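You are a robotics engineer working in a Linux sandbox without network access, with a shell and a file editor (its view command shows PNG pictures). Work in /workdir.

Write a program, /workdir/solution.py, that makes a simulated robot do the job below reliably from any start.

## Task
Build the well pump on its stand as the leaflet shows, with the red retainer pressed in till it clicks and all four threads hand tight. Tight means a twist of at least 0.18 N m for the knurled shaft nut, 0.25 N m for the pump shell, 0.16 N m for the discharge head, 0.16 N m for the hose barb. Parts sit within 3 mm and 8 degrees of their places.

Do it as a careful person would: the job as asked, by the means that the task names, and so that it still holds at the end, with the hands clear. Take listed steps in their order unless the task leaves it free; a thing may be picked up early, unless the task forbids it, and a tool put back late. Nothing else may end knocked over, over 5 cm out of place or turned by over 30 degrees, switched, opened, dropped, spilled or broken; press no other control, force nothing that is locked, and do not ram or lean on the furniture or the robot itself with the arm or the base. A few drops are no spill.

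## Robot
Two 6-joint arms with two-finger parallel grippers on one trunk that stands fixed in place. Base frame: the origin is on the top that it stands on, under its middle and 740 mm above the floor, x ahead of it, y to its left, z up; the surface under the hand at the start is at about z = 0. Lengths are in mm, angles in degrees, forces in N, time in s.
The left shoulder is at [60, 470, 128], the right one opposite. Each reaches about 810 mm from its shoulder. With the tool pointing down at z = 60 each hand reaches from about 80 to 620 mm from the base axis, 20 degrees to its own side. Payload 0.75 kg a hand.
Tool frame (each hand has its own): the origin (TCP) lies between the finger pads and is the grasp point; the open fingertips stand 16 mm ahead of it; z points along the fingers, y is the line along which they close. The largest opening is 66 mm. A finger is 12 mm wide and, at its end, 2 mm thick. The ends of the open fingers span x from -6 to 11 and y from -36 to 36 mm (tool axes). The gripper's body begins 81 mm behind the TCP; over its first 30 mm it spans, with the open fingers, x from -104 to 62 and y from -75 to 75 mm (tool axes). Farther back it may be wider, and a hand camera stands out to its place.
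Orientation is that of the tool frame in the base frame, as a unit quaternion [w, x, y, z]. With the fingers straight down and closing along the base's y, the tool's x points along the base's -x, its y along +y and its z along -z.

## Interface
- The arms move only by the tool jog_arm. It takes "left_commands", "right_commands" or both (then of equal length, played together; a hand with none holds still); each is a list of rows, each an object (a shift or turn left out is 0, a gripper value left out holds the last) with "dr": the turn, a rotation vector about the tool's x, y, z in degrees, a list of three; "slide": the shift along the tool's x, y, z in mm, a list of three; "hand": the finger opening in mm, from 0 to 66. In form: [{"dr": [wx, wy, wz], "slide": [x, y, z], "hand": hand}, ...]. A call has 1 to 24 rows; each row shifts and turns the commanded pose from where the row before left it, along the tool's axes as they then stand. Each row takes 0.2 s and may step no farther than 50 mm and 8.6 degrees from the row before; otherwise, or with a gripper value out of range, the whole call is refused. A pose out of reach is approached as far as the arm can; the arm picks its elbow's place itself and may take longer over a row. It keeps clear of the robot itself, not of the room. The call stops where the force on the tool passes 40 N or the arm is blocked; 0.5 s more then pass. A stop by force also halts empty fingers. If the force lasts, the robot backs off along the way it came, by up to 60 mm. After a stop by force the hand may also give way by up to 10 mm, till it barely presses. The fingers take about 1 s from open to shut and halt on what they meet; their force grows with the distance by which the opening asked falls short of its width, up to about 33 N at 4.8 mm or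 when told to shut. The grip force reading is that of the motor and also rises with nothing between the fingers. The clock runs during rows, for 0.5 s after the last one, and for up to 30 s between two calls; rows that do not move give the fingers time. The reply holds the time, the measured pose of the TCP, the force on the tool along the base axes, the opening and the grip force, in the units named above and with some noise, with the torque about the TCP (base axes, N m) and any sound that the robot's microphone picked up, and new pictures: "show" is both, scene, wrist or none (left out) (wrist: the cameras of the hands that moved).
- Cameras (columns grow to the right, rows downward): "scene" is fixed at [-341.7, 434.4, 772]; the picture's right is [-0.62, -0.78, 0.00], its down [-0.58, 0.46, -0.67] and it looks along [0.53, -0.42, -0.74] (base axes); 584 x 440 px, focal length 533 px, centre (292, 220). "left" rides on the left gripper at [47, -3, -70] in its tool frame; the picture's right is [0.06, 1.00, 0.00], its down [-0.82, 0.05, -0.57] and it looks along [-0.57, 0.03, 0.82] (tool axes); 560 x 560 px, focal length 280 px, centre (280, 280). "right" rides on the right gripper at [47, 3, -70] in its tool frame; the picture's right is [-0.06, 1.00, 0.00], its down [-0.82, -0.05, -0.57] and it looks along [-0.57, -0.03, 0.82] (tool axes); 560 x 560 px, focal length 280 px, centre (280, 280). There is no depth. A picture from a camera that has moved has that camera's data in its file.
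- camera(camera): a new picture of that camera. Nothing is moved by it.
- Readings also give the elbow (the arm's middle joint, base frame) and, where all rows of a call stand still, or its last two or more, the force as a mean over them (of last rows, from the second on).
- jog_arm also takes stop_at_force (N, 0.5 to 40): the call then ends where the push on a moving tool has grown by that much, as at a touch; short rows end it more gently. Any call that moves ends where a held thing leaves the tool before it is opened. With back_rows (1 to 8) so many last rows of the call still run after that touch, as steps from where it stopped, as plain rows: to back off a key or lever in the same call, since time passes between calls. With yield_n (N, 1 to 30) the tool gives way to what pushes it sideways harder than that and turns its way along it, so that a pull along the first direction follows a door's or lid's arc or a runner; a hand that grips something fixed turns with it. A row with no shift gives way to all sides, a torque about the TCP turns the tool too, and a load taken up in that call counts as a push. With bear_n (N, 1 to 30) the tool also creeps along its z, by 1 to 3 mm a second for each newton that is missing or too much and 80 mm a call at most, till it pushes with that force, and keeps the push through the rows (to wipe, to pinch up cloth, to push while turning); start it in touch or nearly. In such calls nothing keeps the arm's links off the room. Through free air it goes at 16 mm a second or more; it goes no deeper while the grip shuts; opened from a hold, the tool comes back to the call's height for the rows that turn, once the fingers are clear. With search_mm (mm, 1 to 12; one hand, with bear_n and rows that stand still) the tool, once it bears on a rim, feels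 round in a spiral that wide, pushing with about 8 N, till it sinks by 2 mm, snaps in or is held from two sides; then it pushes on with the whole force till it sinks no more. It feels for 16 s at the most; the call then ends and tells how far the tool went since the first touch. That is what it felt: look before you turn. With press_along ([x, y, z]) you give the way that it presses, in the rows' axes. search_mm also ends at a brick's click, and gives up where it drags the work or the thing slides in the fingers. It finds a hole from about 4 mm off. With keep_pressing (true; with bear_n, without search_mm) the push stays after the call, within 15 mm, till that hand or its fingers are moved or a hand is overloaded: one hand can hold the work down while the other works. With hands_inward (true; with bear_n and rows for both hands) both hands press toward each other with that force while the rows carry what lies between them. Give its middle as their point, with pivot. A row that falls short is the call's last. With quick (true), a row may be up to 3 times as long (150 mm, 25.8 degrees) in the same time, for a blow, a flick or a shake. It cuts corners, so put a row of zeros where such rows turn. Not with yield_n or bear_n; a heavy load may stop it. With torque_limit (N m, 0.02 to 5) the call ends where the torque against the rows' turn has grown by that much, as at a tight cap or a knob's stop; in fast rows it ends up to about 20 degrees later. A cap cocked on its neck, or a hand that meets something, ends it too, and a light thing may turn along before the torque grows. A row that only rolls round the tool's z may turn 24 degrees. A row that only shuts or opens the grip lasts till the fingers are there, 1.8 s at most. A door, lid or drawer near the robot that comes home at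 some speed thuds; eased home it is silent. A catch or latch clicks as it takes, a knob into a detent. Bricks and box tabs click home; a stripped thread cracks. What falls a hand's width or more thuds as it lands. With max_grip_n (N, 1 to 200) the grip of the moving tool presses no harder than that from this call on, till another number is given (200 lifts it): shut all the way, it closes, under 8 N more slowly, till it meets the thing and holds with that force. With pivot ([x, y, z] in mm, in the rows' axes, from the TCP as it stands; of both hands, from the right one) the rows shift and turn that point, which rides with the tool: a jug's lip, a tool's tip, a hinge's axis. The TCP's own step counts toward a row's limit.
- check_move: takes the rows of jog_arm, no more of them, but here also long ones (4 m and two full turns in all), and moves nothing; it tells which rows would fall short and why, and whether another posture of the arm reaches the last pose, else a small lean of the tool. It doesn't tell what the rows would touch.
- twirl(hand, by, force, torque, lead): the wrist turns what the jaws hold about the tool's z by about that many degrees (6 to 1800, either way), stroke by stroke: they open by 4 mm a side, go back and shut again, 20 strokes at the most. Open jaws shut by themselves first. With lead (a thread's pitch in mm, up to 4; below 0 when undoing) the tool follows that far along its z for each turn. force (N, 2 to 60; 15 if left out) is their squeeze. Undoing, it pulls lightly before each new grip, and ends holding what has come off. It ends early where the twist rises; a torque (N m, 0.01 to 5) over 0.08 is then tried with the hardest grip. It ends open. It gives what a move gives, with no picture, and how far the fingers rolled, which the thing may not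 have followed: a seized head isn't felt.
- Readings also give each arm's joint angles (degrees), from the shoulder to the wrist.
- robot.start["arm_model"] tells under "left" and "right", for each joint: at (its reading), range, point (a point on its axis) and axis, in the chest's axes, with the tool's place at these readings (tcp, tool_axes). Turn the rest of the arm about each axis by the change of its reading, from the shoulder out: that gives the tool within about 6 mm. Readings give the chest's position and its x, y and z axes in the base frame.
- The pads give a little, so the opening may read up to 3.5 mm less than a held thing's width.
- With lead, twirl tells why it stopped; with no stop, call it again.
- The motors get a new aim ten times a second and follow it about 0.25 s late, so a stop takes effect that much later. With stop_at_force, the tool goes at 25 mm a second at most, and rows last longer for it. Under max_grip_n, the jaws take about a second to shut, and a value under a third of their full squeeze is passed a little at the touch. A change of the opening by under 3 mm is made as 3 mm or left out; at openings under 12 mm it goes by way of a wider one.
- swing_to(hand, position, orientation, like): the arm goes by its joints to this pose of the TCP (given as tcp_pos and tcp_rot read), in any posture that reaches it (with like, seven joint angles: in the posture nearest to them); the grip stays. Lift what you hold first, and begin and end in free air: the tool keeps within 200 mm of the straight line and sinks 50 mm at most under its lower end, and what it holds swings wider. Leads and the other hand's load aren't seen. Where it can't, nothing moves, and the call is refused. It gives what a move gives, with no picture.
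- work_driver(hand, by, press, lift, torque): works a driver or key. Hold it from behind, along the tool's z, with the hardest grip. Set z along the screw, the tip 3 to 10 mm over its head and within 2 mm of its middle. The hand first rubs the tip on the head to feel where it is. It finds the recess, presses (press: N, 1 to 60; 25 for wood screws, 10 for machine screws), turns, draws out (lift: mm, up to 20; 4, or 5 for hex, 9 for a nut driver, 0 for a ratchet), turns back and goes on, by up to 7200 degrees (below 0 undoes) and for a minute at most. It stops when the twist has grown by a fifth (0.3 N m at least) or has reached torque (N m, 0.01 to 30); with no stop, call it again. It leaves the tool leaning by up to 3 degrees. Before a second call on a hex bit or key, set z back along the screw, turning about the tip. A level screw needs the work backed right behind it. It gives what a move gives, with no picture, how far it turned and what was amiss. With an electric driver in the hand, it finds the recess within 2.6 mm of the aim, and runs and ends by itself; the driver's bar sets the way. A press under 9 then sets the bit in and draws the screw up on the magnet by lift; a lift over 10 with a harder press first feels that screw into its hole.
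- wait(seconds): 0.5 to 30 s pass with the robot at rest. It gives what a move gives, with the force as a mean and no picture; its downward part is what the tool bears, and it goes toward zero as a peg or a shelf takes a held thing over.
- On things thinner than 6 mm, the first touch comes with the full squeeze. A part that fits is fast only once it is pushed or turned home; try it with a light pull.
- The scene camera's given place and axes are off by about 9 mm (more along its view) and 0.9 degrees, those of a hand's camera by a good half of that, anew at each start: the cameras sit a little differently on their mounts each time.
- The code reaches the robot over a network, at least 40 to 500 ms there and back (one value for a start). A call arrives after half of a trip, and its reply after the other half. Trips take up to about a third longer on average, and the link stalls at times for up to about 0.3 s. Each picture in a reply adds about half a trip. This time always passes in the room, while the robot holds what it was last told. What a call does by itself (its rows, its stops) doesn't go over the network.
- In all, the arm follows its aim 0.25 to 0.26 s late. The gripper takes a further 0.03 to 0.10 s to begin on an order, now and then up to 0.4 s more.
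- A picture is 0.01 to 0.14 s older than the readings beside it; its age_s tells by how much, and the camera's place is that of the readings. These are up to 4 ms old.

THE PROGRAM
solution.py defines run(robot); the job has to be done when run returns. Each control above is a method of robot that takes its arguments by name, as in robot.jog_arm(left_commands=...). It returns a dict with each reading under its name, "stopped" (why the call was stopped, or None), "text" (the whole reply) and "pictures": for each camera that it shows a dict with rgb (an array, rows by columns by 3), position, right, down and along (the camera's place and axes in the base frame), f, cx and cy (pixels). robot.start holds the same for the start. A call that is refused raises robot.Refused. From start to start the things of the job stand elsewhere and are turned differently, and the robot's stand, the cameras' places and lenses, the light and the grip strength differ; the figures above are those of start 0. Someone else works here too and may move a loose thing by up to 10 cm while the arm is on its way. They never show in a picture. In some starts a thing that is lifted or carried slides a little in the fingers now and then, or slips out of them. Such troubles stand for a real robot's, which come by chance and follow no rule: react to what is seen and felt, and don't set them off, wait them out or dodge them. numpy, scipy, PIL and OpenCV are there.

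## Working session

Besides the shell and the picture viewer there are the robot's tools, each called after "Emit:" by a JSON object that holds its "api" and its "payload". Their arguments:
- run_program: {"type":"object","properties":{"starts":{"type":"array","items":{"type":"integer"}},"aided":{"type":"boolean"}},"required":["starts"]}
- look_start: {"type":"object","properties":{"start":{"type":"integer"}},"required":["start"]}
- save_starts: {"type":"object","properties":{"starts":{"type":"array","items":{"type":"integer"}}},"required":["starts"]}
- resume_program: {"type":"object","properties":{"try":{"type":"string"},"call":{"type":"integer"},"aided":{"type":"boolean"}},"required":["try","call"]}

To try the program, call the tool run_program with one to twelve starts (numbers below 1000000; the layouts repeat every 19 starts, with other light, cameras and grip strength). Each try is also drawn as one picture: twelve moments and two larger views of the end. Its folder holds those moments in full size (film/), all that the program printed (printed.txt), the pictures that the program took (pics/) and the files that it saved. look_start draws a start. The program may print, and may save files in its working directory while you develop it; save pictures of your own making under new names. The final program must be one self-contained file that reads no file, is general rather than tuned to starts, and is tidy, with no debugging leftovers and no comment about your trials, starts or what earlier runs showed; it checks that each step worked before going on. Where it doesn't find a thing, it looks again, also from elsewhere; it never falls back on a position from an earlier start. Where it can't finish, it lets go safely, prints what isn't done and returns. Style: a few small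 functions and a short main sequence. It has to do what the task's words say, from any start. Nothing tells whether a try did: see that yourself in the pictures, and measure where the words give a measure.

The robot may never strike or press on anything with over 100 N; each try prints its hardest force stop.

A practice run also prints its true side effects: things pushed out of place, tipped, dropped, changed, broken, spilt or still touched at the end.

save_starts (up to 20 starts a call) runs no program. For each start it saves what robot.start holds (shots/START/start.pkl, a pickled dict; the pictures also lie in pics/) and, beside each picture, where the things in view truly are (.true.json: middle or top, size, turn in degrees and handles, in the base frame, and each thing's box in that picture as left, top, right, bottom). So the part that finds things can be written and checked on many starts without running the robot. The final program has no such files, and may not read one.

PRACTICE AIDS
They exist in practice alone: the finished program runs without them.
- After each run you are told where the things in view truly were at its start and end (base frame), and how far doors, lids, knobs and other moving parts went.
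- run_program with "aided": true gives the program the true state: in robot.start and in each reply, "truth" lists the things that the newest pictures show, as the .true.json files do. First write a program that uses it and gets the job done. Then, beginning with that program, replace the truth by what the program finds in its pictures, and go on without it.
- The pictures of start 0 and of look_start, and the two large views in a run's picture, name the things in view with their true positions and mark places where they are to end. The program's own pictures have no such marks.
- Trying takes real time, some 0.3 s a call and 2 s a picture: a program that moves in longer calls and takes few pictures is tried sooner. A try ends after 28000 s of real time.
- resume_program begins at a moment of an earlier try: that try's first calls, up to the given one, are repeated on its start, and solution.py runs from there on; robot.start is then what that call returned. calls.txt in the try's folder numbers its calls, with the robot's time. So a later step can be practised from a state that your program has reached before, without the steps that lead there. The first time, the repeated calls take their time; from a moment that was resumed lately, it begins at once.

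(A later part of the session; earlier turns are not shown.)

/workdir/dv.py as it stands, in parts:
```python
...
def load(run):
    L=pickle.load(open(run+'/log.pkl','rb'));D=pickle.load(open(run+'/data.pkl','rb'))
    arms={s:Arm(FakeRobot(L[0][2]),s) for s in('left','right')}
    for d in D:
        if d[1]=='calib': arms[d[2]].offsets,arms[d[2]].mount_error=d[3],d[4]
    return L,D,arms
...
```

Emit:
{"api": "run_program", "payload": {"starts": [49,39,54,44,50,56,38,42,40,41,43,45], "aided": true}}

```text
start 49: the program ran to its end; ended at 1703 s after 859 calls; force stops 2, the hardest at 45 N; side effects: none; picture: runs/041_start49/film.png
truly, at the start (base frame, mm): pump stand middle [197.0, -15.0, 93.0], turned -123.0 degrees; impeller middle [102.0, 337.0, 18.0], turned -96.0 degrees; diffuser middle [267.0, 348.0, 17.0], turned -57.0 degrees; impeller middle [97.0, 215.0, 18.0], turned -90.0 degrees; diffuser middle [247.0, 215.0, 19.0], turned -90.0 degrees; impeller middle [114.0, 151.0, 18.0], turned -5.0 degrees; diffuser middle [247.0, 133.0, 19.0], turned -90.0 degrees; impeller middle [23.0, 297.0, 18.0], turned -90.0 degrees; diffuser middle [173.0, 297.0, 19.0], turned -90.0 degrees; impeller middle [23.0, 215.0, 18.0], turned -90.0 degrees; diffuser middle [173.0, 215.0, 19.0], turned -90.0 degrees; inlet screen middle [-19.0, -171.0, 18.0], turned 103.0 degrees; bearing sleeve middle [198.0, 154.0, 14.0], turned 168.0 degrees; valve poppet middle [135.0, -180.0, 29.0], turned -90.0 degrees; knurled shaft nut middle [3.0, 160.0, 14.0], turned 168.0 degrees; pump shell middle [225.0, -293.0, 36.0], turned 152.0 degrees
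truly, at the end (base frame, mm): pump stand middle [197.0, -14.0, 93.0], turned -123.0 degrees; diffuser middle [197.0, -14.0, 68.0], turned 91.0 degrees; diffuser middle [197.0, -14.0, 108.0], turned 19.0 degrees; diffuser middle [197.0, -14.0, 88.0], turned -161.0 degrees; diffuser middle [197.0, -14.0, 148.0], turned 121.0 degrees; diffuser middle [197.0, -14.0, 128.0], turned -100.0 degrees; inlet screen middle [197.0, -15.0, 31.0], turned 73.0 degrees; knurled shaft nut middle [197.0, -14.0, 178.0], turned -160.0 degrees; pump shell middle [197.0, -14.0, 122.0], turned 174.0 degrees; discharge head middle [197.0, -14.0, 211.0], turned 31.0 degrees; hose barb middle [197.0, -14.0, 249.0], turned -103.0 degrees; casing board middle [135.0, -225.0, 7.0], turned -90.0 degrees; stage board middle [135.0, 215.0, 4.0], turned -90.0 degrees; well pump leaflet middle [445.0, 42.0, 133.0], turned -95.0 degrees
The shaft nut took a twist of 0.44 N m.
The pump shell took a twist of 0.78 N m.
Trying again: the right arm was held up
The discharge head took a twist of 0.37 N m.
The hose barb took a twist of 0.78 N m.
The pump is built.

start 39: the program ran to its end; ended at 1606 s after 740 calls; force stops 0; side effects: none; picture: runs/041_start39/film.png
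truly, at the start (base frame, mm): pump stand middle [156.0, -13.0, 93.0], turned 154.0 degrees; impeller middle [111.0, 324.0, 18.0], turned 97.0 degrees; diffuser middle [238.0, 358.0, 16.0], turned 87.0 degrees; impeller middle [102.0, 207.0, 18.0], turned -50.0 degrees; diffuser middle [247.0, 215.0, 19.0], turned -90.0 degrees; impeller middle [97.0, 133.0, 18.0], turned -90.0 degrees; diffuser middle [247.0, 133.0, 19.0], turned -90.0 degrees; impeller middle [23.0, 297.0, 18.0], turned -90.0 degrees; diffuser middle [173.0, 297.0, 19.0], turned -90.0 degrees; impeller middle [23.0, 215.0, 18.0], turned -90.0 degrees; diffuser middle [173.0, 215.0, 19.0], turned -90.0 degrees; inlet screen middle [44.0, -171.0, 21.0], turned -92.0 degrees; bearing sleeve middle [141.0, 117.0, 14.0], turned 11.0 degrees; valve poppet middle [134.0, -173.0, 29.0], turned -92.0 degrees; knurled shaft nut middle [-2.0, 164.0, 14.0], turned -159.0 degrees; pump shell middle [199.0, -348.0, 28.0], turned 2.0 degrees
truly, at the end (base frame, mm): pump stand middle [156.0, -13.0, 93.0], turned 154.0 degrees; impeller middle [156.0, -13.0, 150.0], turned -31.0 degrees; diffuser middle [156.0, -13.0, 148.0], turned 101.0 degrees; diffuser middle [155.0, -13.0, 108.0], turned 135.0 degrees; diffuser middle [156.0, -13.0, 68.0], turned 76.0 degrees; diffuser middle [155.0, -13.0, 128.0], turned 113.0 degrees; diffuser middle [155.0, -13.0, 88.0], turned 174.0 degrees; inlet screen middle [155.0, -13.0, 31.0], turned 61.0 degrees; valve poppet middle [156.0, -13.0, 225.0], turned -98.0 degrees; knurled shaft nut middle [156.0, -13.0, 178.0], turned -157.0 degrees; pump shell middle [156.0, -13.0, 122.0], turned -65.0 degrees; discharge head middle [156.0, -13.0, 211.0], turned -148.0 degrees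; hose barb middle [156.0, -13.0, 249.0], turned -62.0 degrees; stage board middle [135.0, 215.0, 4.0], turned -90.0 degrees; casing board middle [133.0, -218.0, 7.0], turned -92.0 degrees; well pump leaflet middle [451.0, -77.0, 133.0], turned -81.0 degrees
Trying again: the bearing sleeve is not home
The shaft nut took a twist of 0.49 N m.
The pump shell took a twist of 0.71 N m.
The discharge head took a twist of 0.65 N m.
The hose barb took a twist of 0.84 N m.
The pump is built.

start 54: the program ran to its end; ended at 1560 s after 806 calls; force stops 0; side effects: none; picture: runs/041_start54/film.png
truly, at the start (base frame, mm): pump stand middle [149.0, -52.0, 93.0], turned -96.0 degrees; impeller middle [97.0, 297.0, 18.0], turned -90.0 degrees; diffuser middle [273.0, 353.0, 16.0], turned -49.0 degrees; impeller middle [111.0, 228.0, 18.0], turned -106.0 degrees; diffuser middle [247.0, 215.0, 19.0], turned -90.0 degrees; impeller middle [97.0, 133.0, 18.0], turned -90.0 degrees; diffuser middle [258.0, 101.0, 19.0], turned 32.0 degrees; impeller middle [23.0, 297.0, 18.0], turned -90.0 degrees; diffuser middle [171.0, 327.0, 19.0], turned 91.0 degrees; impeller middle [32.0, 223.0, 18.0], turned 54.0 degrees; diffuser middle [173.0, 215.0, 19.0], turned -90.0 degrees; inlet screen middle [31.0, -191.0, 21.0], turned -160.0 degrees; bearing sleeve middle [182.0, 165.0, 14.0], turned 154.0 degrees; valve poppet middle [165.0, -174.0, 29.0], turned 86.0 degrees; knurled shaft nut middle [-12.0, 150.0, 14.0], turned 31.0 degrees; pump shell middle [225.0, -270.0, 86.0], turned -90.0 degrees
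truly, at the end (base frame, mm): pump stand middle [149.0, -53.0, 93.0], turned -97.0 degrees; diffuser middle [150.0, -54.0, 68.0], turned 104.0 degrees; diffuser middle [150.0, -53.0, 108.0], turned 13.0 degrees; diffuser middle [150.0, -53.0, 88.0], turned -64.0 degrees; impeller middle [150.0, -53.0, 150.0], turned 145.0 degrees; diffuser middle [150.0, -53.0, 148.0], turned -70.0 degrees; diffuser middle [150.0, -53.0, 128.0], turned 125.0 degrees; inlet screen middle [150.0, -54.0, 31.0], turned 2.0 degrees; bearing sleeve middle [150.0, -53.0, 166.0], turned 139.0 degrees; knurled shaft nut middle [149.0, -53.0, 178.0], turned -40.0 degrees; pump shell middle [149.0, -53.0, 122.0], turned -75.0 degrees; discharge head middle [149.0, -53.0, 211.0], turned -109.0 degrees; hose barb middle [149.0, -53.0, 249.0], turned 116.0 degrees; stage board middle [135.0, 215.0, 4.0], turned -90.0 degrees; casing board middle [135.0, -225.0, 7.0], turned -90.0 degrees; well pump leaflet middle [427.0, 45.0, 133.0], turned -92.0 degrees
Trying again: the inlet screen is not home
The shaft nut took a twist of 0.43 N m.
The pump shell took a twist of 0.44 N m.
The discharge head took a twist of 0.51 N m.
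Trying again: the right arm was held up
The hose barb took a twist of 0.60 N m.
The pump is built.

start 44: the program ran to its end; ended at 1388 s after 767 calls; force stops 0; side effects: none; picture: runs/041_start44/film.png
truly, at the start (base frame, mm): pump stand middle [200.0, -13.0, 93.0], turned -83.0 degrees; impeller middle [97.0, 297.0, 18.0], turned -90.0 degrees; impeller middle [97.0, 215.0, 18.0], turned -90.0 degrees; diffuser middle [247.0, 215.0, 19.0], turned -90.0 degrees; impeller middle [85.0, 126.0, 18.0], turned -179.0 degrees; diffuser middle [247.0, 133.0, 19.0], turned -90.0 degrees; impeller middle [37.0, 326.0, 18.0], turned 162.0 degrees; diffuser middle [155.0, 298.0, 19.0], turned -90.0 degrees; impeller middle [23.0, 215.0, 18.0], turned -90.0 degrees; diffuser middle [173.0, 215.0, 19.0], turned -90.0 degrees; inlet screen middle [1.0, -155.0, 19.0], turned -160.0 degrees; bearing sleeve middle [187.0, 144.0, 14.0], turned -20.0 degrees; valve poppet middle [135.0, -180.0, 29.0], turned -90.0 degrees; knurled shaft nut middle [23.0, 133.0, 14.0], turned -90.0 degrees; pump shell middle [201.0, -329.0, 34.0], turned -166.0 degrees; discharge head middle [135.0, -270.0, 29.0], turned -90.0 degrees
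truly, at the end (base frame, mm): pump stand middle [198.0, -12.0, 93.0], turned -88.0 degrees; diffuser middle [198.0, -13.0, 128.0], turned 176.0 degrees; diffuser middle [198.0, -12.0, 88.0], turned -6.0 degrees; diffuser middle [198.0, -12.0, 68.0], turned 113.0 degrees; diffuser middle [198.0, -13.0, 148.0], turned 134.0 degrees; diffuser middle [198.0, -12.0, 108.0], turned 134.0 degrees; inlet screen middle [198.0, -12.0, 31.0], turned 174.0 degrees; knurled shaft nut middle [198.0, -12.0, 178.0], turned -122.0 degrees; pump shell middle [198.0, -12.0, 122.0], turned -35.0 degrees; discharge head middle [198.0, -12.0, 211.0], turned -135.0 degrees; hose barb middle [198.0, -12.0, 249.0], turned -74.0 degrees; casing board middle [135.0, -225.0, 7.0], turned -90.0 degrees; stage board middle [135.0, 215.0, 4.0], turned -90.0 degrees; well pump leaflet middle [450.0, -51.0, 133.0], turned -95.0 degrees
The shaft nut took a twist of 0.45 N m.
The pump shell took a twist of 0.61 N m.
The discharge head took a twist of 0.40 N m.
The hose barb took a twist of 0.35 N m.
The pump is built.

start 50: the program ran to its end; ended at 2078 s after 1184 calls; force stops 1, the hardest at 43 N; side effects: none; picture: runs/041_start50/film.png
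truly, at the start (base frame, mm): pump stand middle [184.0, -22.0, 93.0], turned 97.0 degrees; impeller middle [97.0, 297.0, 18.0], turned -90.0 degrees; diffuser middle [297.0, 297.0, 17.0], turned 143.0 degrees; impeller middle [97.0, 215.0, 18.0], turned -90.0 degrees; diffuser middle [247.0, 215.0, 19.0], turned -90.0 degrees; impeller middle [117.0, 85.0, 17.0], turned -37.0 degrees; diffuser middle [264.0, 116.0, 19.0], turned 22.0 degrees; impeller middle [30.0, 312.0, 18.0], turned -57.0 degrees; diffuser middle [173.0, 297.0, 19.0], turned -90.0 degrees; impeller middle [23.0, 215.0, 18.0], turned -90.0 degrees; diffuser middle [173.0, 215.0, 19.0], turned -90.0 degrees; inlet screen middle [32.0, -200.0, 21.0], turned 20.0 degrees; bearing sleeve middle [196.0, 162.0, 14.0], turned 129.0 degrees; valve poppet middle [138.0, -344.0, 21.0], turned -56.0 degrees; knurled shaft nut middle [38.0, 123.0, 14.0], turned 64.0 degrees; pump shell middle [206.0, -283.0, 36.0], turned 140.0 degrees
truly, at the end (base frame, mm): pump stand middle [175.0, 7.0, 93.0], turned 90.0 degrees; diffuser middle [175.0, 7.0, 108.0], turned 63.0 degrees; diffuser middle [175.0, 7.0, 88.0], turned -33.0 degrees; diffuser middle [175.0, 6.0, 148.0], turned 156.0 degrees; diffuser middle [175.0, 6.0, 68.0], turned -70.0 degrees; diffuser middle [175.0, 6.0, 128.0], turned -98.0 degrees; inlet screen middle [175.0, 7.0, 31.0], turned 138.0 degrees; valve poppet middle [175.0, 7.0, 225.0], turned -155.0 degrees; knurled shaft nut middle [175.0, 7.0, 178.0], turned -127.0 degrees; pump shell middle [175.0, 7.0, 122.0], turned -29.0 degrees; discharge head middle [175.0, 7.0, 211.0], turned -86.0 degrees; hose barb middle [175.0, 7.0, 249.0], turned 166.0 degrees; stage board middle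 [135.0, 215.0, 4.0], turned -90.0 degrees; casing board middle [135.0, -224.0, 7.0], turned -90.0 degrees; well pump leaflet middle [429.0, -49.0, 133.0], turned -86.0 degrees
Trying again: the diffuser does not go on
Trying again: the impeller does not go on
The shaft nut took a twist of 0.35 N m.
Trying again: the pump shell does not go on
The pump shell took a twist of 0.77 N m.
The discharge head took a twist of 0.56 N m.
The hose barb took a twist of 0.36 N m.
The pump is built.

start 56: the program ran to its end; ended at 1584 s after 841 calls; force stops 0; side effects: none; picture: runs/041_start56/film.png
truly, at the start (base frame, mm): pump stand middle [138.0, -25.0, 93.0], turned 65.0 degrees; impeller middle [47.0, 297.0, 18.0], turned -90.0 degrees; diffuser middle [224.0, 293.0, 19.0], turned -164.0 degrees; impeller middle [47.0, 215.0, 18.0], turned -90.0 degrees; diffuser middle [197.0, 215.0, 19.0], turned -90.0 degrees; impeller middle [65.0, 97.0, 18.0], turned 106.0 degrees; diffuser middle [197.0, 133.0, 19.0], turned -90.0 degrees; impeller middle [-27.0, 297.0, 18.0], turned -90.0 degrees; diffuser middle [124.0, 326.0, 19.0], turned -127.0 degrees; impeller middle [-27.0, 215.0, 18.0], turned -90.0 degrees; diffuser middle [123.0, 215.0, 19.0], turned -90.0 degrees; inlet screen middle [-5.0, -180.0, 21.0], turned -90.0 degrees; bearing sleeve middle [87.0, 152.0, 14.0], turned 105.0 degrees; valve poppet middle [85.0, -180.0, 29.0], turned -90.0 degrees; knurled shaft nut middle [-27.0, 133.0, 14.0], turned -90.0 degrees; pump shell middle [166.0, -279.0, 36.0], turned 136.0 degrees
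truly, at the end (base frame, mm): pump stand middle [138.0, -25.0, 93.0], turned 65.0 degrees; impeller middle [138.0, -25.0, 150.0], turned 64.0 degrees; diffuser middle [138.0, -25.0, 128.0], turned -180.0 degrees; diffuser middle [138.0, -25.0, 108.0], turned 127.0 degrees; diffuser middle [138.0, -25.0, 68.0], turned 104.0 degrees; diffuser middle [138.0, -25.0, 148.0], turned -9.0 degrees; diffuser middle [138.0, -25.0, 88.0], turned 178.0 degrees; inlet screen middle [138.0, -25.0, 31.0], turned 58.0 degrees; bearing sleeve middle [138.0, -25.0, 166.0], turned 111.0 degrees; valve poppet middle [138.0, -25.0, 225.0], turned -117.0 degrees; knurled shaft nut middle [138.0, -25.0, 178.0], turned 174.0 degrees; pump shell middle [138.0, -25.0, 122.0], turned 1.0 degrees; discharge head middle [138.0, -25.0, 211.0], turned -96.0 degrees; valve retainer middle [138.0, -25.0, 233.0], turned -165.0 degrees; hose barb middle [138.0, -25.0, 249.0], turned -77.0 degrees; casing board middle [85.0, -226.0, 7.0], turned -90.0 degrees
Trying again: there is no free way for the left arm
The shaft nut took a twist of 0.45 N m.
The pump shell took a twist of 0.65 N m.
The discharge head took a twist of 0.43 N m.
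The hose barb took a twist of 0.48 N m.
The pump is built.

start 38: the program ran to its end; ended at 1463 s after 753 calls; force stops 1, the hardest at 43 N; side effects: none; picture: runs/041_start38/film.png
truly, at the start (base frame, mm): pump stand middle [195.0, -36.0, 93.0], turned -82.0 degrees; impeller middle [95.0, 284.0, 18.0], turned 66.0 degrees; diffuser middle [243.0, 352.0, 17.0], turned 162.0 degrees; impeller middle [97.0, 215.0, 18.0], turned -90.0 degrees; diffuser middle [247.0, 215.0, 19.0], turned -90.0 degrees; impeller middle [114.0, 119.0, 18.0], turned 12.0 degrees; diffuser middle [247.0, 133.0, 19.0], turned -90.0 degrees; impeller middle [29.0, 321.0, 18.0], turned -173.0 degrees; diffuser middle [173.0, 297.0, 19.0], turned -90.0 degrees; impeller middle [23.0, 215.0, 18.0], turned -90.0 degrees; diffuser middle [173.0, 215.0, 19.0], turned -90.0 degrees; inlet screen middle [61.0, -181.0, 21.0], turned -61.0 degrees; bearing sleeve middle [173.0, 160.0, 14.0], turned 19.0 degrees; valve poppet middle [129.0, -181.0, 29.0], turned -89.0 degrees; knurled shaft nut middle [-12.0, 127.0, 14.0], turned 169.0 degrees; pump shell middle [220.0, -269.0, 86.0], turned -89.0 degrees
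truly, at the end (base frame, mm): pump stand middle [195.0, -37.0, 93.0], turned -83.0 degrees; diffuser middle [196.0, -37.0, 148.0], turned 176.0 degrees; diffuser middle [196.0, -36.0, 88.0], turned -23.0 degrees; diffuser middle [196.0, -37.0, 68.0], turned -143.0 degrees; impeller middle [195.0, -37.0, 150.0], turned -26.0 degrees; diffuser middle [196.0, -36.0, 128.0], turned 117.0 degrees; diffuser middle [196.0, -36.0, 108.0], turned 136.0 degrees; inlet screen middle [196.0, -37.0, 31.0], turned 95.0 degrees; bearing sleeve middle [196.0, -37.0, 166.0], turned 6.0 degrees; valve poppet middle [196.0, -37.0, 225.0], turned -118.0 degrees; knurled shaft nut middle [195.0, -37.0, 178.0], turned 102.0 degrees; pump shell middle [195.0, -37.0, 122.0], turned -75.0 degrees; discharge head middle [195.0, -37.0, 211.0], turned -86.0 degrees; valve retainer middle [195.0, -37.0, 233.0], turned 99.0 degrees; hose barb middle [195.0, -37.0, 249.0], turned -70.0 degrees; casing board middle [130.0, -226.0, 7.0], turned -89.0 degrees
The shaft nut took a twist of 0.45 N m.
The pump shell took a twist of 0.71 N m.
The discharge head took a twist of 0.73 N m.
The hose barb took a twist of 0.47 N m.
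The pump is built.

start 42: the program ran to its end; ended at 1314 s after 661 calls; force stops 1, the hardest at 42 N; side effects: wp nut is still touched; picture: runs/041_start42/film.png
truly, at the start (base frame, mm): pump stand middle [210.0, -36.0, 93.0], turned 19.0 degrees; impeller middle [97.0, 297.0, 18.0], turned -90.0 degrees; diffuser middle [267.0, 358.0, 16.0], turned -178.0 degrees; impeller middle [97.0, 215.0, 18.0], turned -90.0 degrees; diffuser middle [247.0, 215.0, 19.0], turned -90.0 degrees; impeller middle [57.0, 145.0, 18.0], turned -14.0 degrees; diffuser middle [247.0, 133.0, 19.0], turned -90.0 degrees; impeller middle [23.0, 297.0, 18.0], turned -90.0 degrees; diffuser middle [164.0, 323.0, 19.0], turned -135.0 degrees; impeller middle [23.0, 215.0, 18.0], turned -90.0 degrees; diffuser middle [173.0, 215.0, 19.0], turned -90.0 degrees; inlet screen middle [2.0, -173.0, 21.0], turned 156.0 degrees; bearing sleeve middle [169.0, 167.0, 14.0], turned 9.0 degrees; valve poppet middle [160.0, -334.0, 21.0], turned 115.0 degrees; knurled shaft nut middle [-1.0, 81.0, 11.0], turned 165.0 degrees; pump shell middle [225.0, -270.0, 86.0], turned -90.0 degrees
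truly, at the end (base frame, mm): pump stand middle [209.0, -35.0, 93.0], turned 19.0 degrees; diffuser middle [210.0, -35.0, 68.0], turned -27.0 degrees; diffuser middle [210.0, -35.0, 108.0], turned 19.0 degrees; diffuser middle [209.0, -35.0, 88.0], turned 180.0 degrees; diffuser middle [210.0, -36.0, 148.0], turned 84.0 degrees; diffuser middle [210.0, -36.0, 128.0], turned 126.0 degrees; inlet screen middle [209.0, -35.0, 31.0], turned 116.0 degrees; bearing sleeve middle [209.0, -34.0, 166.0], turned 7.0 degrees; valve poppet middle [160.0, -334.0, 21.0], turned 115.0 degrees; knurled shaft nut middle [197.0, 261.0, 248.0], turned 39.0 degrees; pump shell middle [225.0, -270.0, 86.0], turned -90.0 degrees; discharge head middle [135.0, -270.0, 29.0], turned -90.0 degrees; valve retainer middle [1.0, -295.0, 15.0], turned 85.0 degrees; hose barb middle [192.0, -183.0, 37.0], turned 104.0 degrees; casing board middle [135.0, -225.0, 7.0], turned -90.0 degrees; stage board middle [135.0, 215.0, 4.0], turned -90.0 degrees
Trying again: the shaft nut cannot be gripped as it has to be
Trying again: the shaft nut cannot be gripped as it has to be
Trying again: the shaft nut cannot be gripped as it has to be
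Trying again: there is no place to set the shaft nut down
Trying again: there is no place to set the shaft nut down
Trying again: there is no place to set the shaft nut down
Trying again: there is no place to set the shaft nut down
Trying again: there is no place to set the shaft nut down
Trying again: there is no place to set the shaft nut down
Stopped, as the shaft nut could not be fitted. Not done: shaft nut, pump shell, discharge head, valve poppet, retainer, hose barb.

start 40: the program ran to its end; ended at 1596 s after 704 calls; force stops 0; side effects: none; picture: runs/041_start40/film.png
truly, at the start (base frame, mm): pump stand middle [186.0, -30.0, 93.0], turned -158.0 degrees; impeller middle [87.0, 317.0, 18.0], turned 131.0 degrees; diffuser middle [271.0, 321.0, 19.0], turned -152.0 degrees; impeller middle [96.0, 216.0, 18.0], turned -91.0 degrees; diffuser middle [246.0, 214.0, 19.0], turned -91.0 degrees; impeller middle [95.0, 134.0, 18.0], turned -91.0 degrees; diffuser middle [237.0, 110.0, 19.0], turned 146.0 degrees; impeller middle [22.0, 325.0, 18.0], turned -89.0 degrees; diffuser middle [163.0, 308.0, 19.0], turned -2.0 degrees; impeller middle [22.0, 216.0, 18.0], turned -91.0 degrees; diffuser middle [183.0, 236.0, 19.0], turned 178.0 degrees; inlet screen middle [-20.0, -186.0, 18.0], turned -105.0 degrees; bearing sleeve middle [148.0, 148.0, 14.0], turned 105.0 degrees; valve poppet middle [165.0, -190.0, 29.0], turned 139.0 degrees; knurled shaft nut middle [43.0, 126.0, 14.0], turned 37.0 degrees; pump shell middle [225.0, -270.0, 86.0], turned -90.0 degrees
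truly, at the end (base frame, mm): pump stand middle [187.0, -31.0, 93.0], turned -159.0 degrees; diffuser middle [188.0, -32.0, 128.0], turned 79.0 degrees; diffuser middle [188.0, -31.0, 88.0], turned -10.0 degrees; diffuser middle [188.0, -31.0, 68.0], turned -13.0 degrees; impeller middle [187.0, -31.0, 150.0], turned 80.0 degrees; diffuser middle [188.0, -32.0, 148.0], turned -161.0 degrees; diffuser middle [188.0, -31.0, 108.0], turned 26.0 degrees; inlet screen middle [187.0, -31.0, 31.0], turned -115.0 degrees; bearing sleeve middle [187.0, -31.0, 166.0], turned 63.0 degrees; valve poppet middle [188.0, -31.0, 225.0], turned 178.0 degrees; knurled shaft nut middle [187.0, -31.0, 178.0], turned 21.0 degrees; pump shell middle [187.0, -31.0, 122.0], turned -83.0 degrees; discharge head middle [187.0, -31.0, 211.0], turned -19.0 degrees; hose barb middle [187.0, -31.0, 249.0], turned -82.0 degrees; casing board middle [135.0, -225.0, 7.0], turned -90.0 degrees; stage board middle [133.0, 215.0, 4.0], turned -91.0 degrees
Trying again: the impeller is not where it was
The shaft nut took a twist of 0.43 N m.
The pump shell took a twist of 0.64 N m.
The discharge head took a twist of 0.37 N m.
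The hose barb took a twist of 0.83 N m.
The pump is built.

start 41: the program ran to its end; ended at 1642 s after 746 calls; force stops 2, the hardest at 41 N; side effects: none; picture: runs/041_start41/film.png
truly, at the start (base frame, mm): pump stand middle [208.0, -32.0, 93.0], turned 163.0 degrees; impeller middle [113.0, 314.0, 18.0], turned 172.0 degrees; diffuser middle [180.0, 367.0, 11.0], turned 1.0 degrees; impeller middle [97.0, 215.0, 18.0], turned -90.0 degrees; diffuser middle [247.0, 215.0, 19.0], turned -90.0 degrees; impeller middle [77.0, 148.0, 18.0], turned 117.0 degrees; diffuser middle [258.0, 131.0, 19.0], turned 145.0 degrees; impeller middle [27.0, 327.0, 18.0], turned -78.0 degrees; diffuser middle [173.0, 297.0, 19.0], turned -90.0 degrees; impeller middle [40.0, 210.0, 18.0], turned 85.0 degrees; diffuser middle [173.0, 215.0, 19.0], turned -90.0 degrees; inlet screen middle [6.0, -148.0, 19.0], turned -39.0 degrees; bearing sleeve middle [148.0, 144.0, 14.0], turned -65.0 degrees; valve poppet middle [135.0, -180.0, 29.0], turned -90.0 degrees; knurled shaft nut middle [23.0, 133.0, 14.0], turned -90.0 degrees; pump shell middle [225.0, -270.0, 86.0], turned -90.0 degrees
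truly, at the end (base frame, mm): pump stand middle [207.0, -33.0, 93.0], turned 163.0 degrees; diffuser middle [207.0, -32.0, 148.0], turned -165.0 degrees; diffuser middle [207.0, -33.0, 88.0], turned -3.0 degrees; diffuser middle [207.0, -33.0, 68.0], turned 9.0 degrees; impeller middle [207.0, -33.0, 150.0], turned 164.0 degrees; diffuser middle [207.0, -32.0, 128.0], turned 114.0 degrees; diffuser middle [207.0, -33.0, 108.0], turned 134.0 degrees; inlet screen middle [208.0, -32.0, 31.0], turned -58.0 degrees; bearing sleeve middle [208.0, -33.0, 166.0], turned -71.0 degrees; valve poppet middle [208.0, -33.0, 225.0], turned -122.0 degrees; knurled shaft nut middle [207.0, -33.0, 178.0], turned -166.0 degrees; pump shell middle [207.0, -33.0, 122.0], turned -79.0 degrees; discharge head middle [207.0, -33.0, 211.0], turned 97.0 degrees; hose barb middle [207.0, -33.0, 249.0], turned -72.0 degrees; casing board middle [134.0, -227.0, 7.0], turned -90.0 degrees; stage board middle [135.0, 215.0, 4.0], turned -90.0 degrees
The shaft nut took a twist of 0.49 N m.
The pump shell took a twist of 0.57 N m.
The discharge head took a twist of 0.62 N m.
The hose barb took a twist of 0.41 N m.
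The pump is built.

start 43: the program ran to its end; ended at 1624 s after 815 calls; force stops 0; side effects: none; picture: runs/041_start43/film.png
truly, at the start (base frame, mm): pump stand middle [154.0, -28.0, 93.0], turned -69.0 degrees; impeller middle [105.0, 270.0, 18.0], turned -133.0 degrees; diffuser middle [247.0, 297.0, 19.0], turned -90.0 degrees; impeller middle [92.0, 201.0, 18.0], turned -61.0 degrees; diffuser middle [247.0, 215.0, 19.0], turned -90.0 degrees; impeller middle [97.0, 133.0, 18.0], turned -90.0 degrees; diffuser middle [360.0, 230.0, 11.0], turned 115.0 degrees; impeller middle [40.0, 285.0, 18.0], turned 1.0 degrees; diffuser middle [173.0, 297.0, 19.0], turned -90.0 degrees; impeller middle [23.0, 215.0, 18.0], turned -90.0 degrees; diffuser middle [173.0, 215.0, 19.0], turned -90.0 degrees; inlet screen middle [-16.0, -159.0, 18.0], turned -180.0 degrees; bearing sleeve middle [211.0, 149.0, 14.0], turned -51.0 degrees; valve poppet middle [135.0, -180.0, 29.0], turned -90.0 degrees; knurled shaft nut middle [-14.0, 151.0, 14.0], turned 101.0 degrees; pump shell middle [225.0, -270.0, 86.0], turned -90.0 degrees
truly, at the end (base frame, mm): pump stand middle [150.0, -26.0, 93.0], turned -72.0 degrees; diffuser middle [150.0, -26.0, 68.0], turned -51.0 degrees; diffuser middle [151.0, -26.0, 108.0], turned -5.0 degrees; diffuser middle [150.0, -26.0, 88.0], turned 175.0 degrees; diffuser middle [150.0, -26.0, 148.0], turned 105.0 degrees; diffuser middle [150.0, -26.0, 128.0], turned -105.0 degrees; inlet screen middle [150.0, -27.0, 31.0], turned 146.0 degrees; bearing sleeve middle [150.0, -25.0, 166.0], turned -62.0 degrees; valve poppet middle [150.0, -26.0, 225.0], turned -53.0 degrees; knurled shaft nut middle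 [150.0, -26.0, 178.0], turned 128.0 degrees; pump shell middle [150.0, -26.0, 122.0], turned -84.0 degrees; discharge head middle [150.0, -26.0, 211.0], turned -117.0 degrees; valve retainer middle [150.0, -26.0, 233.0], turned 123.0 degrees; hose barb middle [150.0, -26.0, 249.0], turned -88.0 degrees; stage board middle [135.0, 215.0, 4.0], turned -90.0 degrees; casing board middle [135.0, -226.0, 7.0], turned -90.0 degrees
The shaft nut took a twist of 0.28 N m.
The shaft nut took a twist of 0.42 N m.
The pump shell took a twist of 0.56 N m.
The discharge head took a twist of 0.37 N m.
The hose barb took a twist of 0.51 N m.
The pump is built.

start 45: the program ran to its end; ended at 1864 s after 817 calls; force stops 1, the hardest at 41 N; side effects: wp head on the floor; picture: runs/041_start45/film.png
truly, at the start (base frame, mm): pump stand middle [144.0, -29.0, 93.0], turned 159.0 degrees; impeller middle [86.0, 272.0, 18.0], turned 169.0 degrees; diffuser middle [293.0, 350.0, 15.0], turned 59.0 degrees; impeller middle [97.0, 215.0, 18.0], turned -90.0 degrees; diffuser middle [247.0, 215.0, 19.0], turned -90.0 degrees; impeller middle [113.0, 109.0, 18.0], turned 17.0 degrees; diffuser middle [263.0, 151.0, 19.0], turned 83.0 degrees; impeller middle [23.0, 297.0, 18.0], turned -90.0 degrees; diffuser middle [173.0, 297.0, 19.0], turned -90.0 degrees; impeller middle [23.0, 215.0, 18.0], turned -90.0 degrees; diffuser middle [181.0, 211.0, 19.0], turned -11.0 degrees; inlet screen middle [-26.0, -198.0, 17.0], turned -69.0 degrees; bearing sleeve middle [164.0, 118.0, 14.0], turned -69.0 degrees; valve poppet middle [148.0, -204.0, 29.0], turned 139.0 degrees; knurled shaft nut middle [23.0, 133.0, 14.0], turned -90.0 degrees; pump shell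 middle [225.0, -270.0, 86.0], turned -90.0 degrees
truly, at the end (base frame, mm): pump stand middle [144.0, -29.0, 93.0], turned 159.0 degrees; inlet screen middle [144.0, -29.0, 31.0], turned -75.0 degrees; valve poppet middle [148.0, -204.0, 29.0], turned 139.0 degrees; knurled shaft nut middle [144.0, -29.0, 178.0], turned -176.0 degrees; pump shell middle [144.0, -29.0, 122.0], turned -65.0 degrees; valve retainer middle [-9.0, -317.0, 12.0], turned 128.0 degrees; hose barb middle [225.0, -180.0, 37.0], turned -90.0 degrees; casing board middle [135.0, -225.0, 7.0], turned -90.0 degrees; stage board middle [135.0, 215.0, 4.0], turned -90.0 degrees; well pump leaflet middle [452.0, -77.0, 133.0], turned -101.0 degrees
The shaft nut took a twist of 0.35 N m.
The pump shell took a twist of 0.67 N m.
Trying again: the discharge head slipped out of the fingers
Trying again: the discharge head is not where it was
Trying again: no discharge head is to be seen
Trying again: the right arm was held up
Trying again: the discharge head slipped out of the fingers
Trying again: no discharge head is to be seen
Trying again: no discharge head is to be seen
Trying again: no discharge head is to be seen
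Trying again: no discharge head is to be seen
Stopped, as the discharge head could not be fitted. Not done: discharge head, valve poppet, retainer, hose barb.
```

```bash
cd /workdir && python st.py 041
```

```text
041_start38 | twist {'s12': '0.52/11', 's13': '0.81/15', 's14': '0.93/7', 's17': '0.85/8'} | slide [16, 12, 9, 5, 26] | stand -172.52 @12 look 0.45 s0@25 load 0.54 s0@29 released 0.49 s6@272
     s0@58 C56.85; s0@68 C56.48; s9@359 CUT; s15@648 C211.18; snap
041_start39 | twist {'s12': '0.49/11', 's13': '1.00/13', 's14': '0.87/8', 's17': '0.98/4'} | slide [9, 15, 9, 13, 0] | look 0.47 s9@322 load 0.43 s6@250 stand 0.39 s9@326 released 0.46 s8@319
     s6@247 C102.69; s11@383 T:bearing sleeve is not home; s13@481 set; snap
041_start40 | twist {'s12': '0.43/9', 's13': '0.73/4', 's14': '0.38/11', 's17': '1.05/14'} | slide [12, 12, 14, 10, 1] | look 0.41 s7@243 load 0.54 s7@264 stand 0.46 s10@348 released 0.50 s5@215
     s7@243 T:impeller is not where it was; snap
041_start41 | twist {'s12': '0.50/11', 's13': '0.63/16', 's14': '0.75/9', 's17': '0.87/8'} | slide [17, 11, 14, 20, 1] | look 0.52 s17@682 load 0.52 s6@262 stand 0.47 s12@409 released 0.49 s6@283
     s3@150 C152.35; s3@166 CUT; s3@166 C152.64; s3@176 C153.03; s7@308 CUT; snap
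041_start42 | twist {} | slide [9, 21, 10, 12, 6] | stand -70.44 @22 look 0.48 s12@532 load 0.38 s12@536 released 0.47 s6@275
     s3@164 CUT; s3@164 C147.00; s8@330 C121.12; s12@427 set; s12@442 set; s12@457 set; s12@474 set; s12@484 T: cannot be gripped as it has to be; s12@504 set; s12@521 set; s12@535 set; s12@551 set; s12@561 T: cannot be gripped as it has to be; s12@578 set; s12@595 set; s12@611 set; s12@628 set; s12@638 T: cannot be gripped as it has to be; s12@659 T:no place to set the shaft nut down; s12@659 T:no place to set the shaft nut down; s12@659 T:no place to set the shaft nut down; s12@659 T:no place to set the shaft nut down; s12@659 T:no place to set the shaft nut down; s12@659 T:no place to set the shaft nut down
041_start43 | twist {'s12': '0.44/20', 's13': '0.28/16', 's14': '0.81/12', 's17': '0.51/9'} | slide [16, 15, 18, 9, 3] | stand -159.97 @22 look 0.50 s2@99 load 0.46 s8@306 released 0.50 s5@253
     s3@162 C146.13; s12@416 C186.05; s16@707 set; snap
041_start44 | twist {'s12': '0.48/10', 's13': '0.74/8', 's14': '0.48/14', 's17': '0.35/16'} | slide [14, 11, 7, 12, 9] | stand -173.23 @12 look 0.54 s12@400 load 0.46 s8@329 released 0.51 s6@261
     s8@315 C122.16; s8@326 C121.94; s12@411 C185.59; s13@496 set; snap
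041_start45 | twist {'s12': '0.36/16', 's13': '0.74/14'} | slide [15, 8, 11, 11, 5] | look 0.39 s14@627 load 0.50 s8@257 stand 0.46 s9@316 released 0.52 s6@225
     s9@300 C152.17; s9@313 CUT; s9@313 C152.90; s13@465 C157.63; s13@475 C157.26; s13@486 C155.54; s13@495 C155.93; s13@506 C157.19; s13@516 C155.54; s13@523 C155.29; thud; s14@610 CUT; s14@610 T:ge head slipped out of the fingers; s14@627 T:discharge head is not where it was; s14@654 T:discharge head is to be seen; s14@683 CUT; s14@683 T:right arm was held up; s14@703 set; s14@704 CUT; s14@704 T:ge head slipped out of the fingers; thud; thud; s14@730 T:discharge head is to be seen; s14@758 T:discharge head is to be seen; s14@785 T:discharge head is to be seen; s14@813 T:discharge head is to be seen
041_start49 | twist {'s12': '0.49/10', 's13': '0.92/12', 's14': '0.59/11', 's17': '0.83/7'} | slide [6, 15, 16, 21, 23] | look 0.49 s13@488 load 0.47 s8@295 stand 0.52 s14@648 released 0.55 s6@261
     s7@284 CUT; s9@341 CUT; s12@394 C187.04; s12@403 C186.12; s13@492 set; s13@518 C156.96; s13@525 C157.67; s13@536 C156.27; s13@547 C157.95; s13@559 C156.78; s14@633 CUT; s14@633 T:right arm was held up; s15@729 C223.42; s16@749 set; snap
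041_start50 | twist {'s12': '0.21/16', 's13': '0.86/7', 's14': '0.61/15', 's17': '0.36/16'} | slide [9, 26, 12, 10, 7] | stand 0.43 s2@198 look 0.45 s10@546 load 0.36 s2@214 released 0.52 s6@448
     s2@119 C60.41; s2@128 C60.06; s2@140 C59.72; s2@148 C59.67; s2@157 C59.20; s2@169 C59.12; s2@181 C60.05; s2@188 C59.23; s2@194 C59.36; s2@206 C59.84; s2@209 T:diffuser does not go on; s2@212 set; s3@297 CUT; s3@297 C91.35; s3@309 C91.28; s3@321 C90.55; s3@327 T:impeller does not go on; s10@535 set; s10@550 set; s10@586 C142.37; s10@599 C145.51; s10@605 C165.54; s10@609 C192.20; s10@613 C226.97; s13@757 set; s13@790 C154.73; s13@803 C155.95; s13@814 C155.31; s13@825 C155.38; s13@833 C157.57; s13@842 C155.62; s13@853 C156.58; s13@864 C155.05; s13@876 C154.86; s13@884 C158.43; s13@887 T:pump shell does not go on; s13@890 set; snap
041_start54 | twist {'s12': '0.48/16', 's13': '0.63/16', 's14': '0.57/5', 's17': '0.60/15'} | slide [25, 15, 9, 10, 0] | stand -95.83 @22 look 0.51 s17@730 load 0.44 s1@168 released 0.45 s6@337
     s0@54 T:inlet screen is not home; s0@80 C46.23; s1@110 C154.33; s1@117 C153.53; s1@125 C154.45; s1@137 C154.09; s1@152 C154.44; s1@164 C153.15; s16@694 CUT; s16@694 T:right arm was held up; snap
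041_start56 | twist {'s12': '0.45/8', 's13': '0.86/10', 's14': '0.43/11', 's17': '0.59/13'} | slide [11, 8, 10, 12, 0] | stand -24.83 @12 look 0.47 s0@25 load 0.45 s8@322 released 0.51 s6@266
     s4@174 C82.36; s4@180 C82.64; s4@191 C82.75; s8@319 C121.54; s12@409 T:is no free way for the left arm; s12@409 set; s13@514 set; s13@539 C157.32; s13@548 C157.27; s13@559 C154.96; s13@570 C154.85; s13@580 C156.67; snap
```

```bash
cd /workdir && awk '/===== s12/{f=1} f' runs/041_start42/dbg.txt | cut -c1-170 | head -90
```

```text
420 819s ===== s12 shaft nut
420 819s pick left shaft nut [-1.38 82.58 4.73] 25.50 pitch 50.00
420 819s route 15 86
422 831s look shaft nut [-0.35 0.3 0.54 -4.83 0.79 0.16] 0.54
423 833s look shaft nut [-0.24 0.47 -1.06 1.18 1.83 0.7 ] 0.54
423 833s trim [-0.45 -0.76 -1.68] [1.17 1.73 1.01]
424 834s trim [ 0.3 -0.47 -0.01] [-0.26 0.37 -0.07]
425 836s gripped 25.20 [ 0.09 -0.32 -0.05 -0.44 0.03 -0.07]
427 837s load [0.77 0.48 0.86 0.44 1.23 0.66] 0.68 25.20
427 837s set down [364.2 234.45 13.66] 90.00
428 843s load [-2.62 -0.01 0.37 -0.2 -1.91 -0.22] 0.42 25.20
430 847s press [ 0.76 15.94 0.12] [-0.21 0.07 0.07] -0.59 [0.78, -0.03, 0.22]
431 849s press [ 1.08 7.07 -1.29] [-0.11 0.19 0.04] 0.12 [-1.21, 0.67, 0.53]
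432 851s press [ 0.6 -0.65 -0.07] [-0.13 0.08 -0.06] 1.30 [-4.02, 2.05, 2.43]
433 852s press [ 0.4 -0.94 -0.03] [-0.5 -0.01 -0.42] 7.77 [0.55, 1.86, 13.05]
436 858s released shaft nut [-0.32 -0.22 -0.77 0.27 -1.05 0.23] 0.57
436 858s pick left shaft nut [363.76 234.6 11.95] 89.03 pitch 60.00
438 866s look shaft nut [ 2.58 0.92 -2.61 0.61 -2.35 0.99] 0.57
439 868s look shaft nut [-0.07 0.11 0.95 -0.03 0.2 -0.33] 0.56
439 868s trim [1.18 0.21 1.23] [-0.02 -0.12 -0.3 ]
440 870s gripped 25.00 [ 1.58 0.08 1.74 -0.09 -0.24 -0.16]
442 872s load [-0.78 -0.49 -0.92 0.14 -3.49 -0.1 ] 0.73 25.00
442 872s set down [364. 236. 13.66] 90.00
443 874s load [ 0.48 -1.3 -0.42 -0.3 0.19 0.45] 0.79 25.00
445 878s press [-1.22 16.12 0.56] [ 0.12 -0.21 -0.08] 0.96 [0.59, -0.46, 0.52]
446 880s press [-1.72 6.72 -0.07] [0.05 0.12 0.07] 0.19 [0.22, 0.04, 0.59]
447 881s press [-1.48 -1.23 0.01] [-0.09 0.26 0. ] 1.18 [1.05, -1.05, 4.53]
448 883s press [-1.48 -1.35 0.02] [-0.24 0.15 -0.07] 7.49 [1.69, 0.09, 14.8]
451 888s released shaft nut [-3.3 1.85 0.12 -0.01 0.83 -0.57] 0.53
451 888s pick left shaft nut [360.72 236.37 12.44] 90.97 pitch 60.00
452 890s look shaft nut [ 0.38 -0.21 -1.53 0. -2.51 0.93] 0.76
453 892s look shaft nut [ 0.04 -0.1 1.01 -0. 0.3 0.01] 0.69
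453 892s trim [-1.64 0.95 -1.83] [-0.37 0.48 0.06]
454 893s trim [ 0.23 0.03 -0.01] [-0.2 0.01 -0.22]
455 895s gripped 25.20 [ 0.33 -0.07 0.18 -0.18 -0.13 -0.11]
457 896s load [-0.19 -0.17 1.04 -0.18 1.62 0.3 ] 0.90 25.20
457 896s set down [364. 236. 13.66] 90.00
458 898s load [ 0.29 0.39 0.75 0.09 1.24 -0.19] 0.83 25.20
460 902s press [-0.55 14.51 1.29] [-0.15 -0.03 -0.15] -0.18 [0.35, -0.4, 0.7]
461 904s press [-0.05 6.23 0.27] [-0.11 -0.03 -0.03] 0.66 [0.6, -0.69, 0.43]
462 906s press [-0.04 -3.35 0.85] [-0.22 -0.04 0.01] 0.02 [0.53, -0.49, 1.51]
463 907s press [-0.01 -3.45 0.75] [-0.25 -0.04 -0.1 ] 4.30 [0.83, 0.77, 9.71]
464 908s press [-0.04 -3.42 0.74] [-0.22 0.07 0.01] 8.61 [1.11, 0.83, 15.54]
467 913s released shaft nut [ 0.12 0.18 2.63 0.03 3.7 -0.28] 0.60
467 913s pick left shaft nut [364.85 236.13 12.86] 93.78 pitch 60.00
468 915s look shaft nut [ 0.49 0.41 -1.53 -0.05 -3.18 -0.33] 0.64
469 917s look shaft nut [ 0.01 -0.13 0.61 0. 0.05 0.26] 0.60
469 917s trim [-1.11 -0.28 2.16] [-0.02 -0.13 0.45]
470 918s trim [1.37 0.61 2.33] [-0.04 -0.83 -0.01]
471 920s trim [ 0.49 -0.22 -1.24] [-0.15 -0.14 0.01]
472 921s gripped 25.00 [ 0.58 -0. -1.61 -0.37 0.11 0.07]
474 923s load [-0.33 0.62 0.69 -0.12 -0.48 0.19] 0.78 25.00
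474 923s set down [364. 236. 13.67] 90.00
475 925s load [-0.13 0.23 -0.03 -0.02 0.24 0.03] 0.83 25.00
477 928s press [ 0.33 16.24 -0.28] [ 0.17 -0.07 0.14] -0.69 [0.02, 0.44, 0.41]
478 930s press [-0.35 6.32 -1.23] [0.1 0.18 0.29] -0.85 [0.44, 0.25, 0.41]
479 932s press [ 0.73 -2.46 -1.71] [ 0.38 0.54 -0.01] 0.19 [-1.61, 0.22, 3.71]
480 934s press [ 0.25 -2.53 -1.32] [0.02 0.65 0.44] 5.38 [-1.66, 2.21, 9.47]
481 935s press [ 0.15 -2.53 -1.32] [0.02 0.65 0.44] 9.00 [0.92, 0.52, 16.28]
484 940s released shaft nut [-1.76 -1.04 1.53 -0.04 6.3 0.17] 0.54
484 940s TROUBLE the shaft nut cannot be gripped as it has to be
498 978s stand [ 0.62 -0.98 -0.06] 0.50 0.15
498 978s pick left shaft nut [362.41 234.94 12.08] 86.06 pitch 60.00
499 986s look shaft nut [ 0.32 0.38 -2.56 -0.06 2.94 -0.29] 0.55
500 988s look shaft nut [-0.48 -0.09 2.49 -0.03 1.8 -0.41] 0.60
500 988s trim [-1.36 -0.8 2.83] [-0.06 2.04 -0.51]
501 989s trim [ 0.3 -0.58 0.98] [-0.09 -0.1 0.24]
502 991s gripped 25.20 [ 0.28 -0.53 0.48 -0.2 -0.46 0.27]
504 992s load [-0.86 -1.38 1.03 -0.04 -1.77 0.08] 0.86 25.20
504 992s set down [364. 236. 13.66] 90.00
505 994s load [ 0.49 1.27 -0.04 -0.19 0.06 0.3 ] 0.89 25.20
507 998s press [ 1.16 15.93 1.18] [ 0.22 -0.07 -0.11] -1.59 [0.98, -0.06, 0.57]
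508 999s press [0.27 5.45 0.02] [ 0.12 0.29 -0.07] -1.37 [0.49, -0.34, 0.34]
509 1001s press [-0.02 -2.4 0.4 ] [0.16 0.4 0.05] 1.07 [1.57, -0.36, 6.16]
510 1003s press [ 0.03 -2.44 0.31] [-0.05 0.28 -0.25] 6.29 [1.71, -0.46, 15.22]
511 1004s press [-0.02 -2.64 0.31] [ 0.01 0.29 -0.03] 8.81 [-1.04, 0.65, 16.61]
514 1009s released shaft nut [-0.42 0.26 0.09 0.02 0.74 -0.08] 0.54
514 1009s pick left shaft nut [363.89 236.23 11.11] 91.02 pitch 60.00
516 1018s look shaft nut [-1.15 -0.55 1.88 0.04 0.69 -0.38] 0.63
517 1021s look shaft nut [-0.33 -0.2 -0.52 0.02 -0.84 0.7 ] 0.56
517 1021s trim [-1.2 -1.21 -2.12] [ 0.01 -0.49 0.61]
518 1022s trim [-0.83 -0.27 0.43] [ 0.08 0.22 -0.01]
519 1024s gripped 25.20 [-0.49 -0.19 0.42 0.08 0.22 -0.01]
521 1025s load [-0.5 0.55 0.49 0.1 0.99 0.14] 0.53 25.20
521 1025s set down [364.8 233. 13.65] 90.00
522 1028s load [ 0.2 -0.07 -0.11 -0.48 -0.77 -0.84] 0.55 25.20
524 1031s press [ 0.23 15.52 0.36] [-0.05 -0.3 0.11] -0.56 [0.57, -0.21, 0.86]
525 1033s press [-0.23 5.63 0.42] [ 0.03 -0.29 -0.01] -0.82 [0.99, -0.01, 0.44]
526 1035s press [-0.65 -1.55 0.53] [-0.1 -0.32 -0.08] 1.68 [1.29, 2.5, 8.47]
527 1037s press [-0.77 -1.47 0.47] [-0.56 -0.18 0.15] 7.74 [0.68, 3.48, 16.32]
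```

```bash
cd /workdir && python ep.py runs/041_start45 "discharge head" 600 735 | cut -c1-260; python - <<'EOF'
import pickle
L=pickle.load(open('/workdir/runs/041_start45/log.pkl','rb'))
for i in list(range(606,612))+list(range(683,685))+list(range(699,707)):
    n,k,r=L[i]
    print(i,n,len(k.get('right_commands',[])),r.get('time'),r.get('right_tcp_pos'),r.get('right_width'),r.get('stopped'),r.get('heard'))
EOF
```

```text
600  twist -21.1 0.74 53.8
603  stand [0.27 0.27 -0.03] 0.60 0.48; ===== s14 discharge head; fetch 3.0; pick right discharge head [146.6 -273.9 7.3] 0.00 pitch 0.00
604  look discharge head [-0.61 0.55 -0.88 -0.37 -0.51 -0.01] 0.63
605  look discharge head [-0.1 -0.05 -0.44 0.24 -0.09 -0.] 0.51; trim [-1.3 1.2 0.6]
606  trim [-0.0 1.1 1.5]
607  trim [-0.8 -0.9 -1.1]
608  gripped 54.0 [-0.3 -0.98 -1.2 -0.57 0.03 0.04]
609  fitting 1.9 300 196 [79.4 30.2 53.4 -0.24 96.2 1.2]
610  SOUND thud; CUT right ['stopped in row 6 (right hand): the held thing left the tool; the com; TROUBLE the discharge head slipped out of the fingers
625  stand [-0.25 -1.1 0.01] 0.53 0.60; on axis [3.8 0.83 189.0] 0.50 0.26; not discharge head [141.9 -273.6 14.8] 0.00 0.20; not discharge head [98.9 -64.1 -2.9] 0.00 0.13; not discharge head [157.8 -88.2 -4.0] 0.00 0.14; not discharge head [192.6 -30.7 0.04]
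627  look discharge head [0.89 -0.43 -2.1 -1.1 -0.6 -0.15] 0.39; TROUBLE the discharge head is not where it was
642  stand [-0.08 0.48 0.07] 0.57 0.50; gone discharge head [131.4 -255.8 34.7] 0.40; on axis [-0.31 0.84 201.3] 7.1 0.16; not discharge head [141.0 -272.4 15.9] 0.00 0.21; not discharge head [99.5 -65.4 -2.1] 0.00 0.13; not discharge head [157.6 -89.1 -1.9] 0
654  stand [0.24 -0.28 -0.14] 0.64 0.31; on axis [1.3 -4.1 198.2] 3.0 0.28; not discharge head [191.2 1.6 -2.7] 0.00 0.21; not discharge head [124.8 30.4 -0.68] 0.00 0.19; not discharge head [95.2 -29.2 -3.5] 0.00 0.16; not discharge head [206.6 -6.3 33.2] 78.
667  stand [-0.24 -0.24 -0.07] 0.70 0.30; on axis [6.4 0.46 198.3] 3.1 0.43; not discharge head [192.1 10.1 -1.3] 0.00 0.19; not discharge head [127.6 30.3 -1.7] 0.00 0.18; not discharge head [98.8 -31.8 -3.3] 0.00 0.17; not discharge head [217.1 -5.5 29.9] 72
680  stand [0.02 0.21 0.09] 0.59 0.61; on axis [-5.8 -1.1 200.9] 4.8 0.19; not discharge head [142.1 -272.3 15.5] 0.00 0.22; not discharge head [97.9 -62.4 -4.3] 0.00 0.14; not discharge head [163.6 -88.3 -2.7] 0.00 0.14; not discharge head [192.5 -28.6 -2.9] 
682  look discharge head [0.03 -0.33 -1.5 0.65 0.39 0.08] 0.45
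683  CUT right ["right hand out of reach, approached as far as the arm can: row 5 (ro; TROUBLE the right arm was held up
698  stand [-0.18 -0.08 0.02] 0.55 0.66; pick right discharge head [131.8 -255.8 34.4] 89.2 pitch 50.0
699  look discharge head [-2.0 0.25 0.23 0.04 0.02 -0.17] 0.56
700  look discharge head [0.32 -0.25 0.89 0.45 0.25 -0.19] 0.53; trim [0.8 -0.1 1.2]
701  gripped 54.0 [1.5 -0.52 1.5 0.56 -0.37 0.01]
703  load [-0.24 1.8 0.91 0.14 0.25 0.16] 0.51 54.0; set down [78.0 -178.6 28.2] 90.0
704  CUT right ['stopped in row 8 (right hand): the held thing left the tool; the com; TROUBLE the discharge head slipped out of the fingers
705  SOUND thud
706  SOUND thud
719  stand [0.17 0.02 0.02] 0.58 0.55; on axis [-2.1 -1.6 188.6] 5.5 0.28; not discharge head [96.1 -67.3 -2.8] 0.00 0.13; not discharge head [159.8 -88.0 -5.0] 0.00 0.14; not discharge head [192.2 -26.5 -2.9] 0.00 0.13; not discharge head [79.7 -50.7 44.2] 10
730  stand [0.28 -0.16 -0.18] 0.64 0.50; on axis [3.4 2.3 192.2] 0.34 0.25; not discharge head [95.2 -28.1 -1.1] 0.00 0.19; not discharge head [190.7 4.7 -3.3] 0.00 0.20; not discharge head [123.8 31.2 -0.35] 0.00 0.19; not discharge head [83.4 -5.9 26.0] 73.1
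606 jog_arm 2 1152.8 [149.5, -269.4, 35.5] 65.8 None None
607 jog_arm 2 1153.8 [150.1, -267.6, 38.2] 65.8 None None
608 jog_arm 2 1155.6 [149.6, -267.4, 38.3] 54.0 None None
609 jog_arm 4 1157.1 [149.0, -268.2, 83.0] 54.0 None None
610 jog_arm 15 1159.1 [122.1, -253.3, 231.8] 5.8 stopped in row 6 (right hand): the held thing left the tool; the commanded pose is now the measured one thud
611 jog_arm 4 1160.8 [122.0, -253.8, 231.9] 0.0 None None
683 jog_arm 7 1419.2 [143.2, -285.8, 38.6] 66.0 None None
684 jog_arm 4 1420.7 [143.3, -287.3, 36.5] 66.0 None None
699 jog_arm 17 1469.4 [144.2, -281.1, 85.5] 66.0 None None
700 jog_arm 7 1471.7 [139.9, -280.9, 40.6] 66.0 None None
701 jog_arm 2 1473.2 [139.1, -280.6, 40.3] 54.0 None None
702 jog_arm 4 1474.7 [140.1, -280.8, 84.1] 54.0 None None
703 camera 0 None None None None None
704 jog_arm 24 1477.6 [110.2, -308.4, 97.6] 22.1 stopped in row 8 (right hand): the held thing left the tool; the commanded pose is now the measured one None
705 jog_arm 4 1479.1 [110.3, -308.2, 97.7] 0.0 None thud
706 jog_arm 2 1480.7 [111.1, -308.9, 97.4] 40.1 None thud
```

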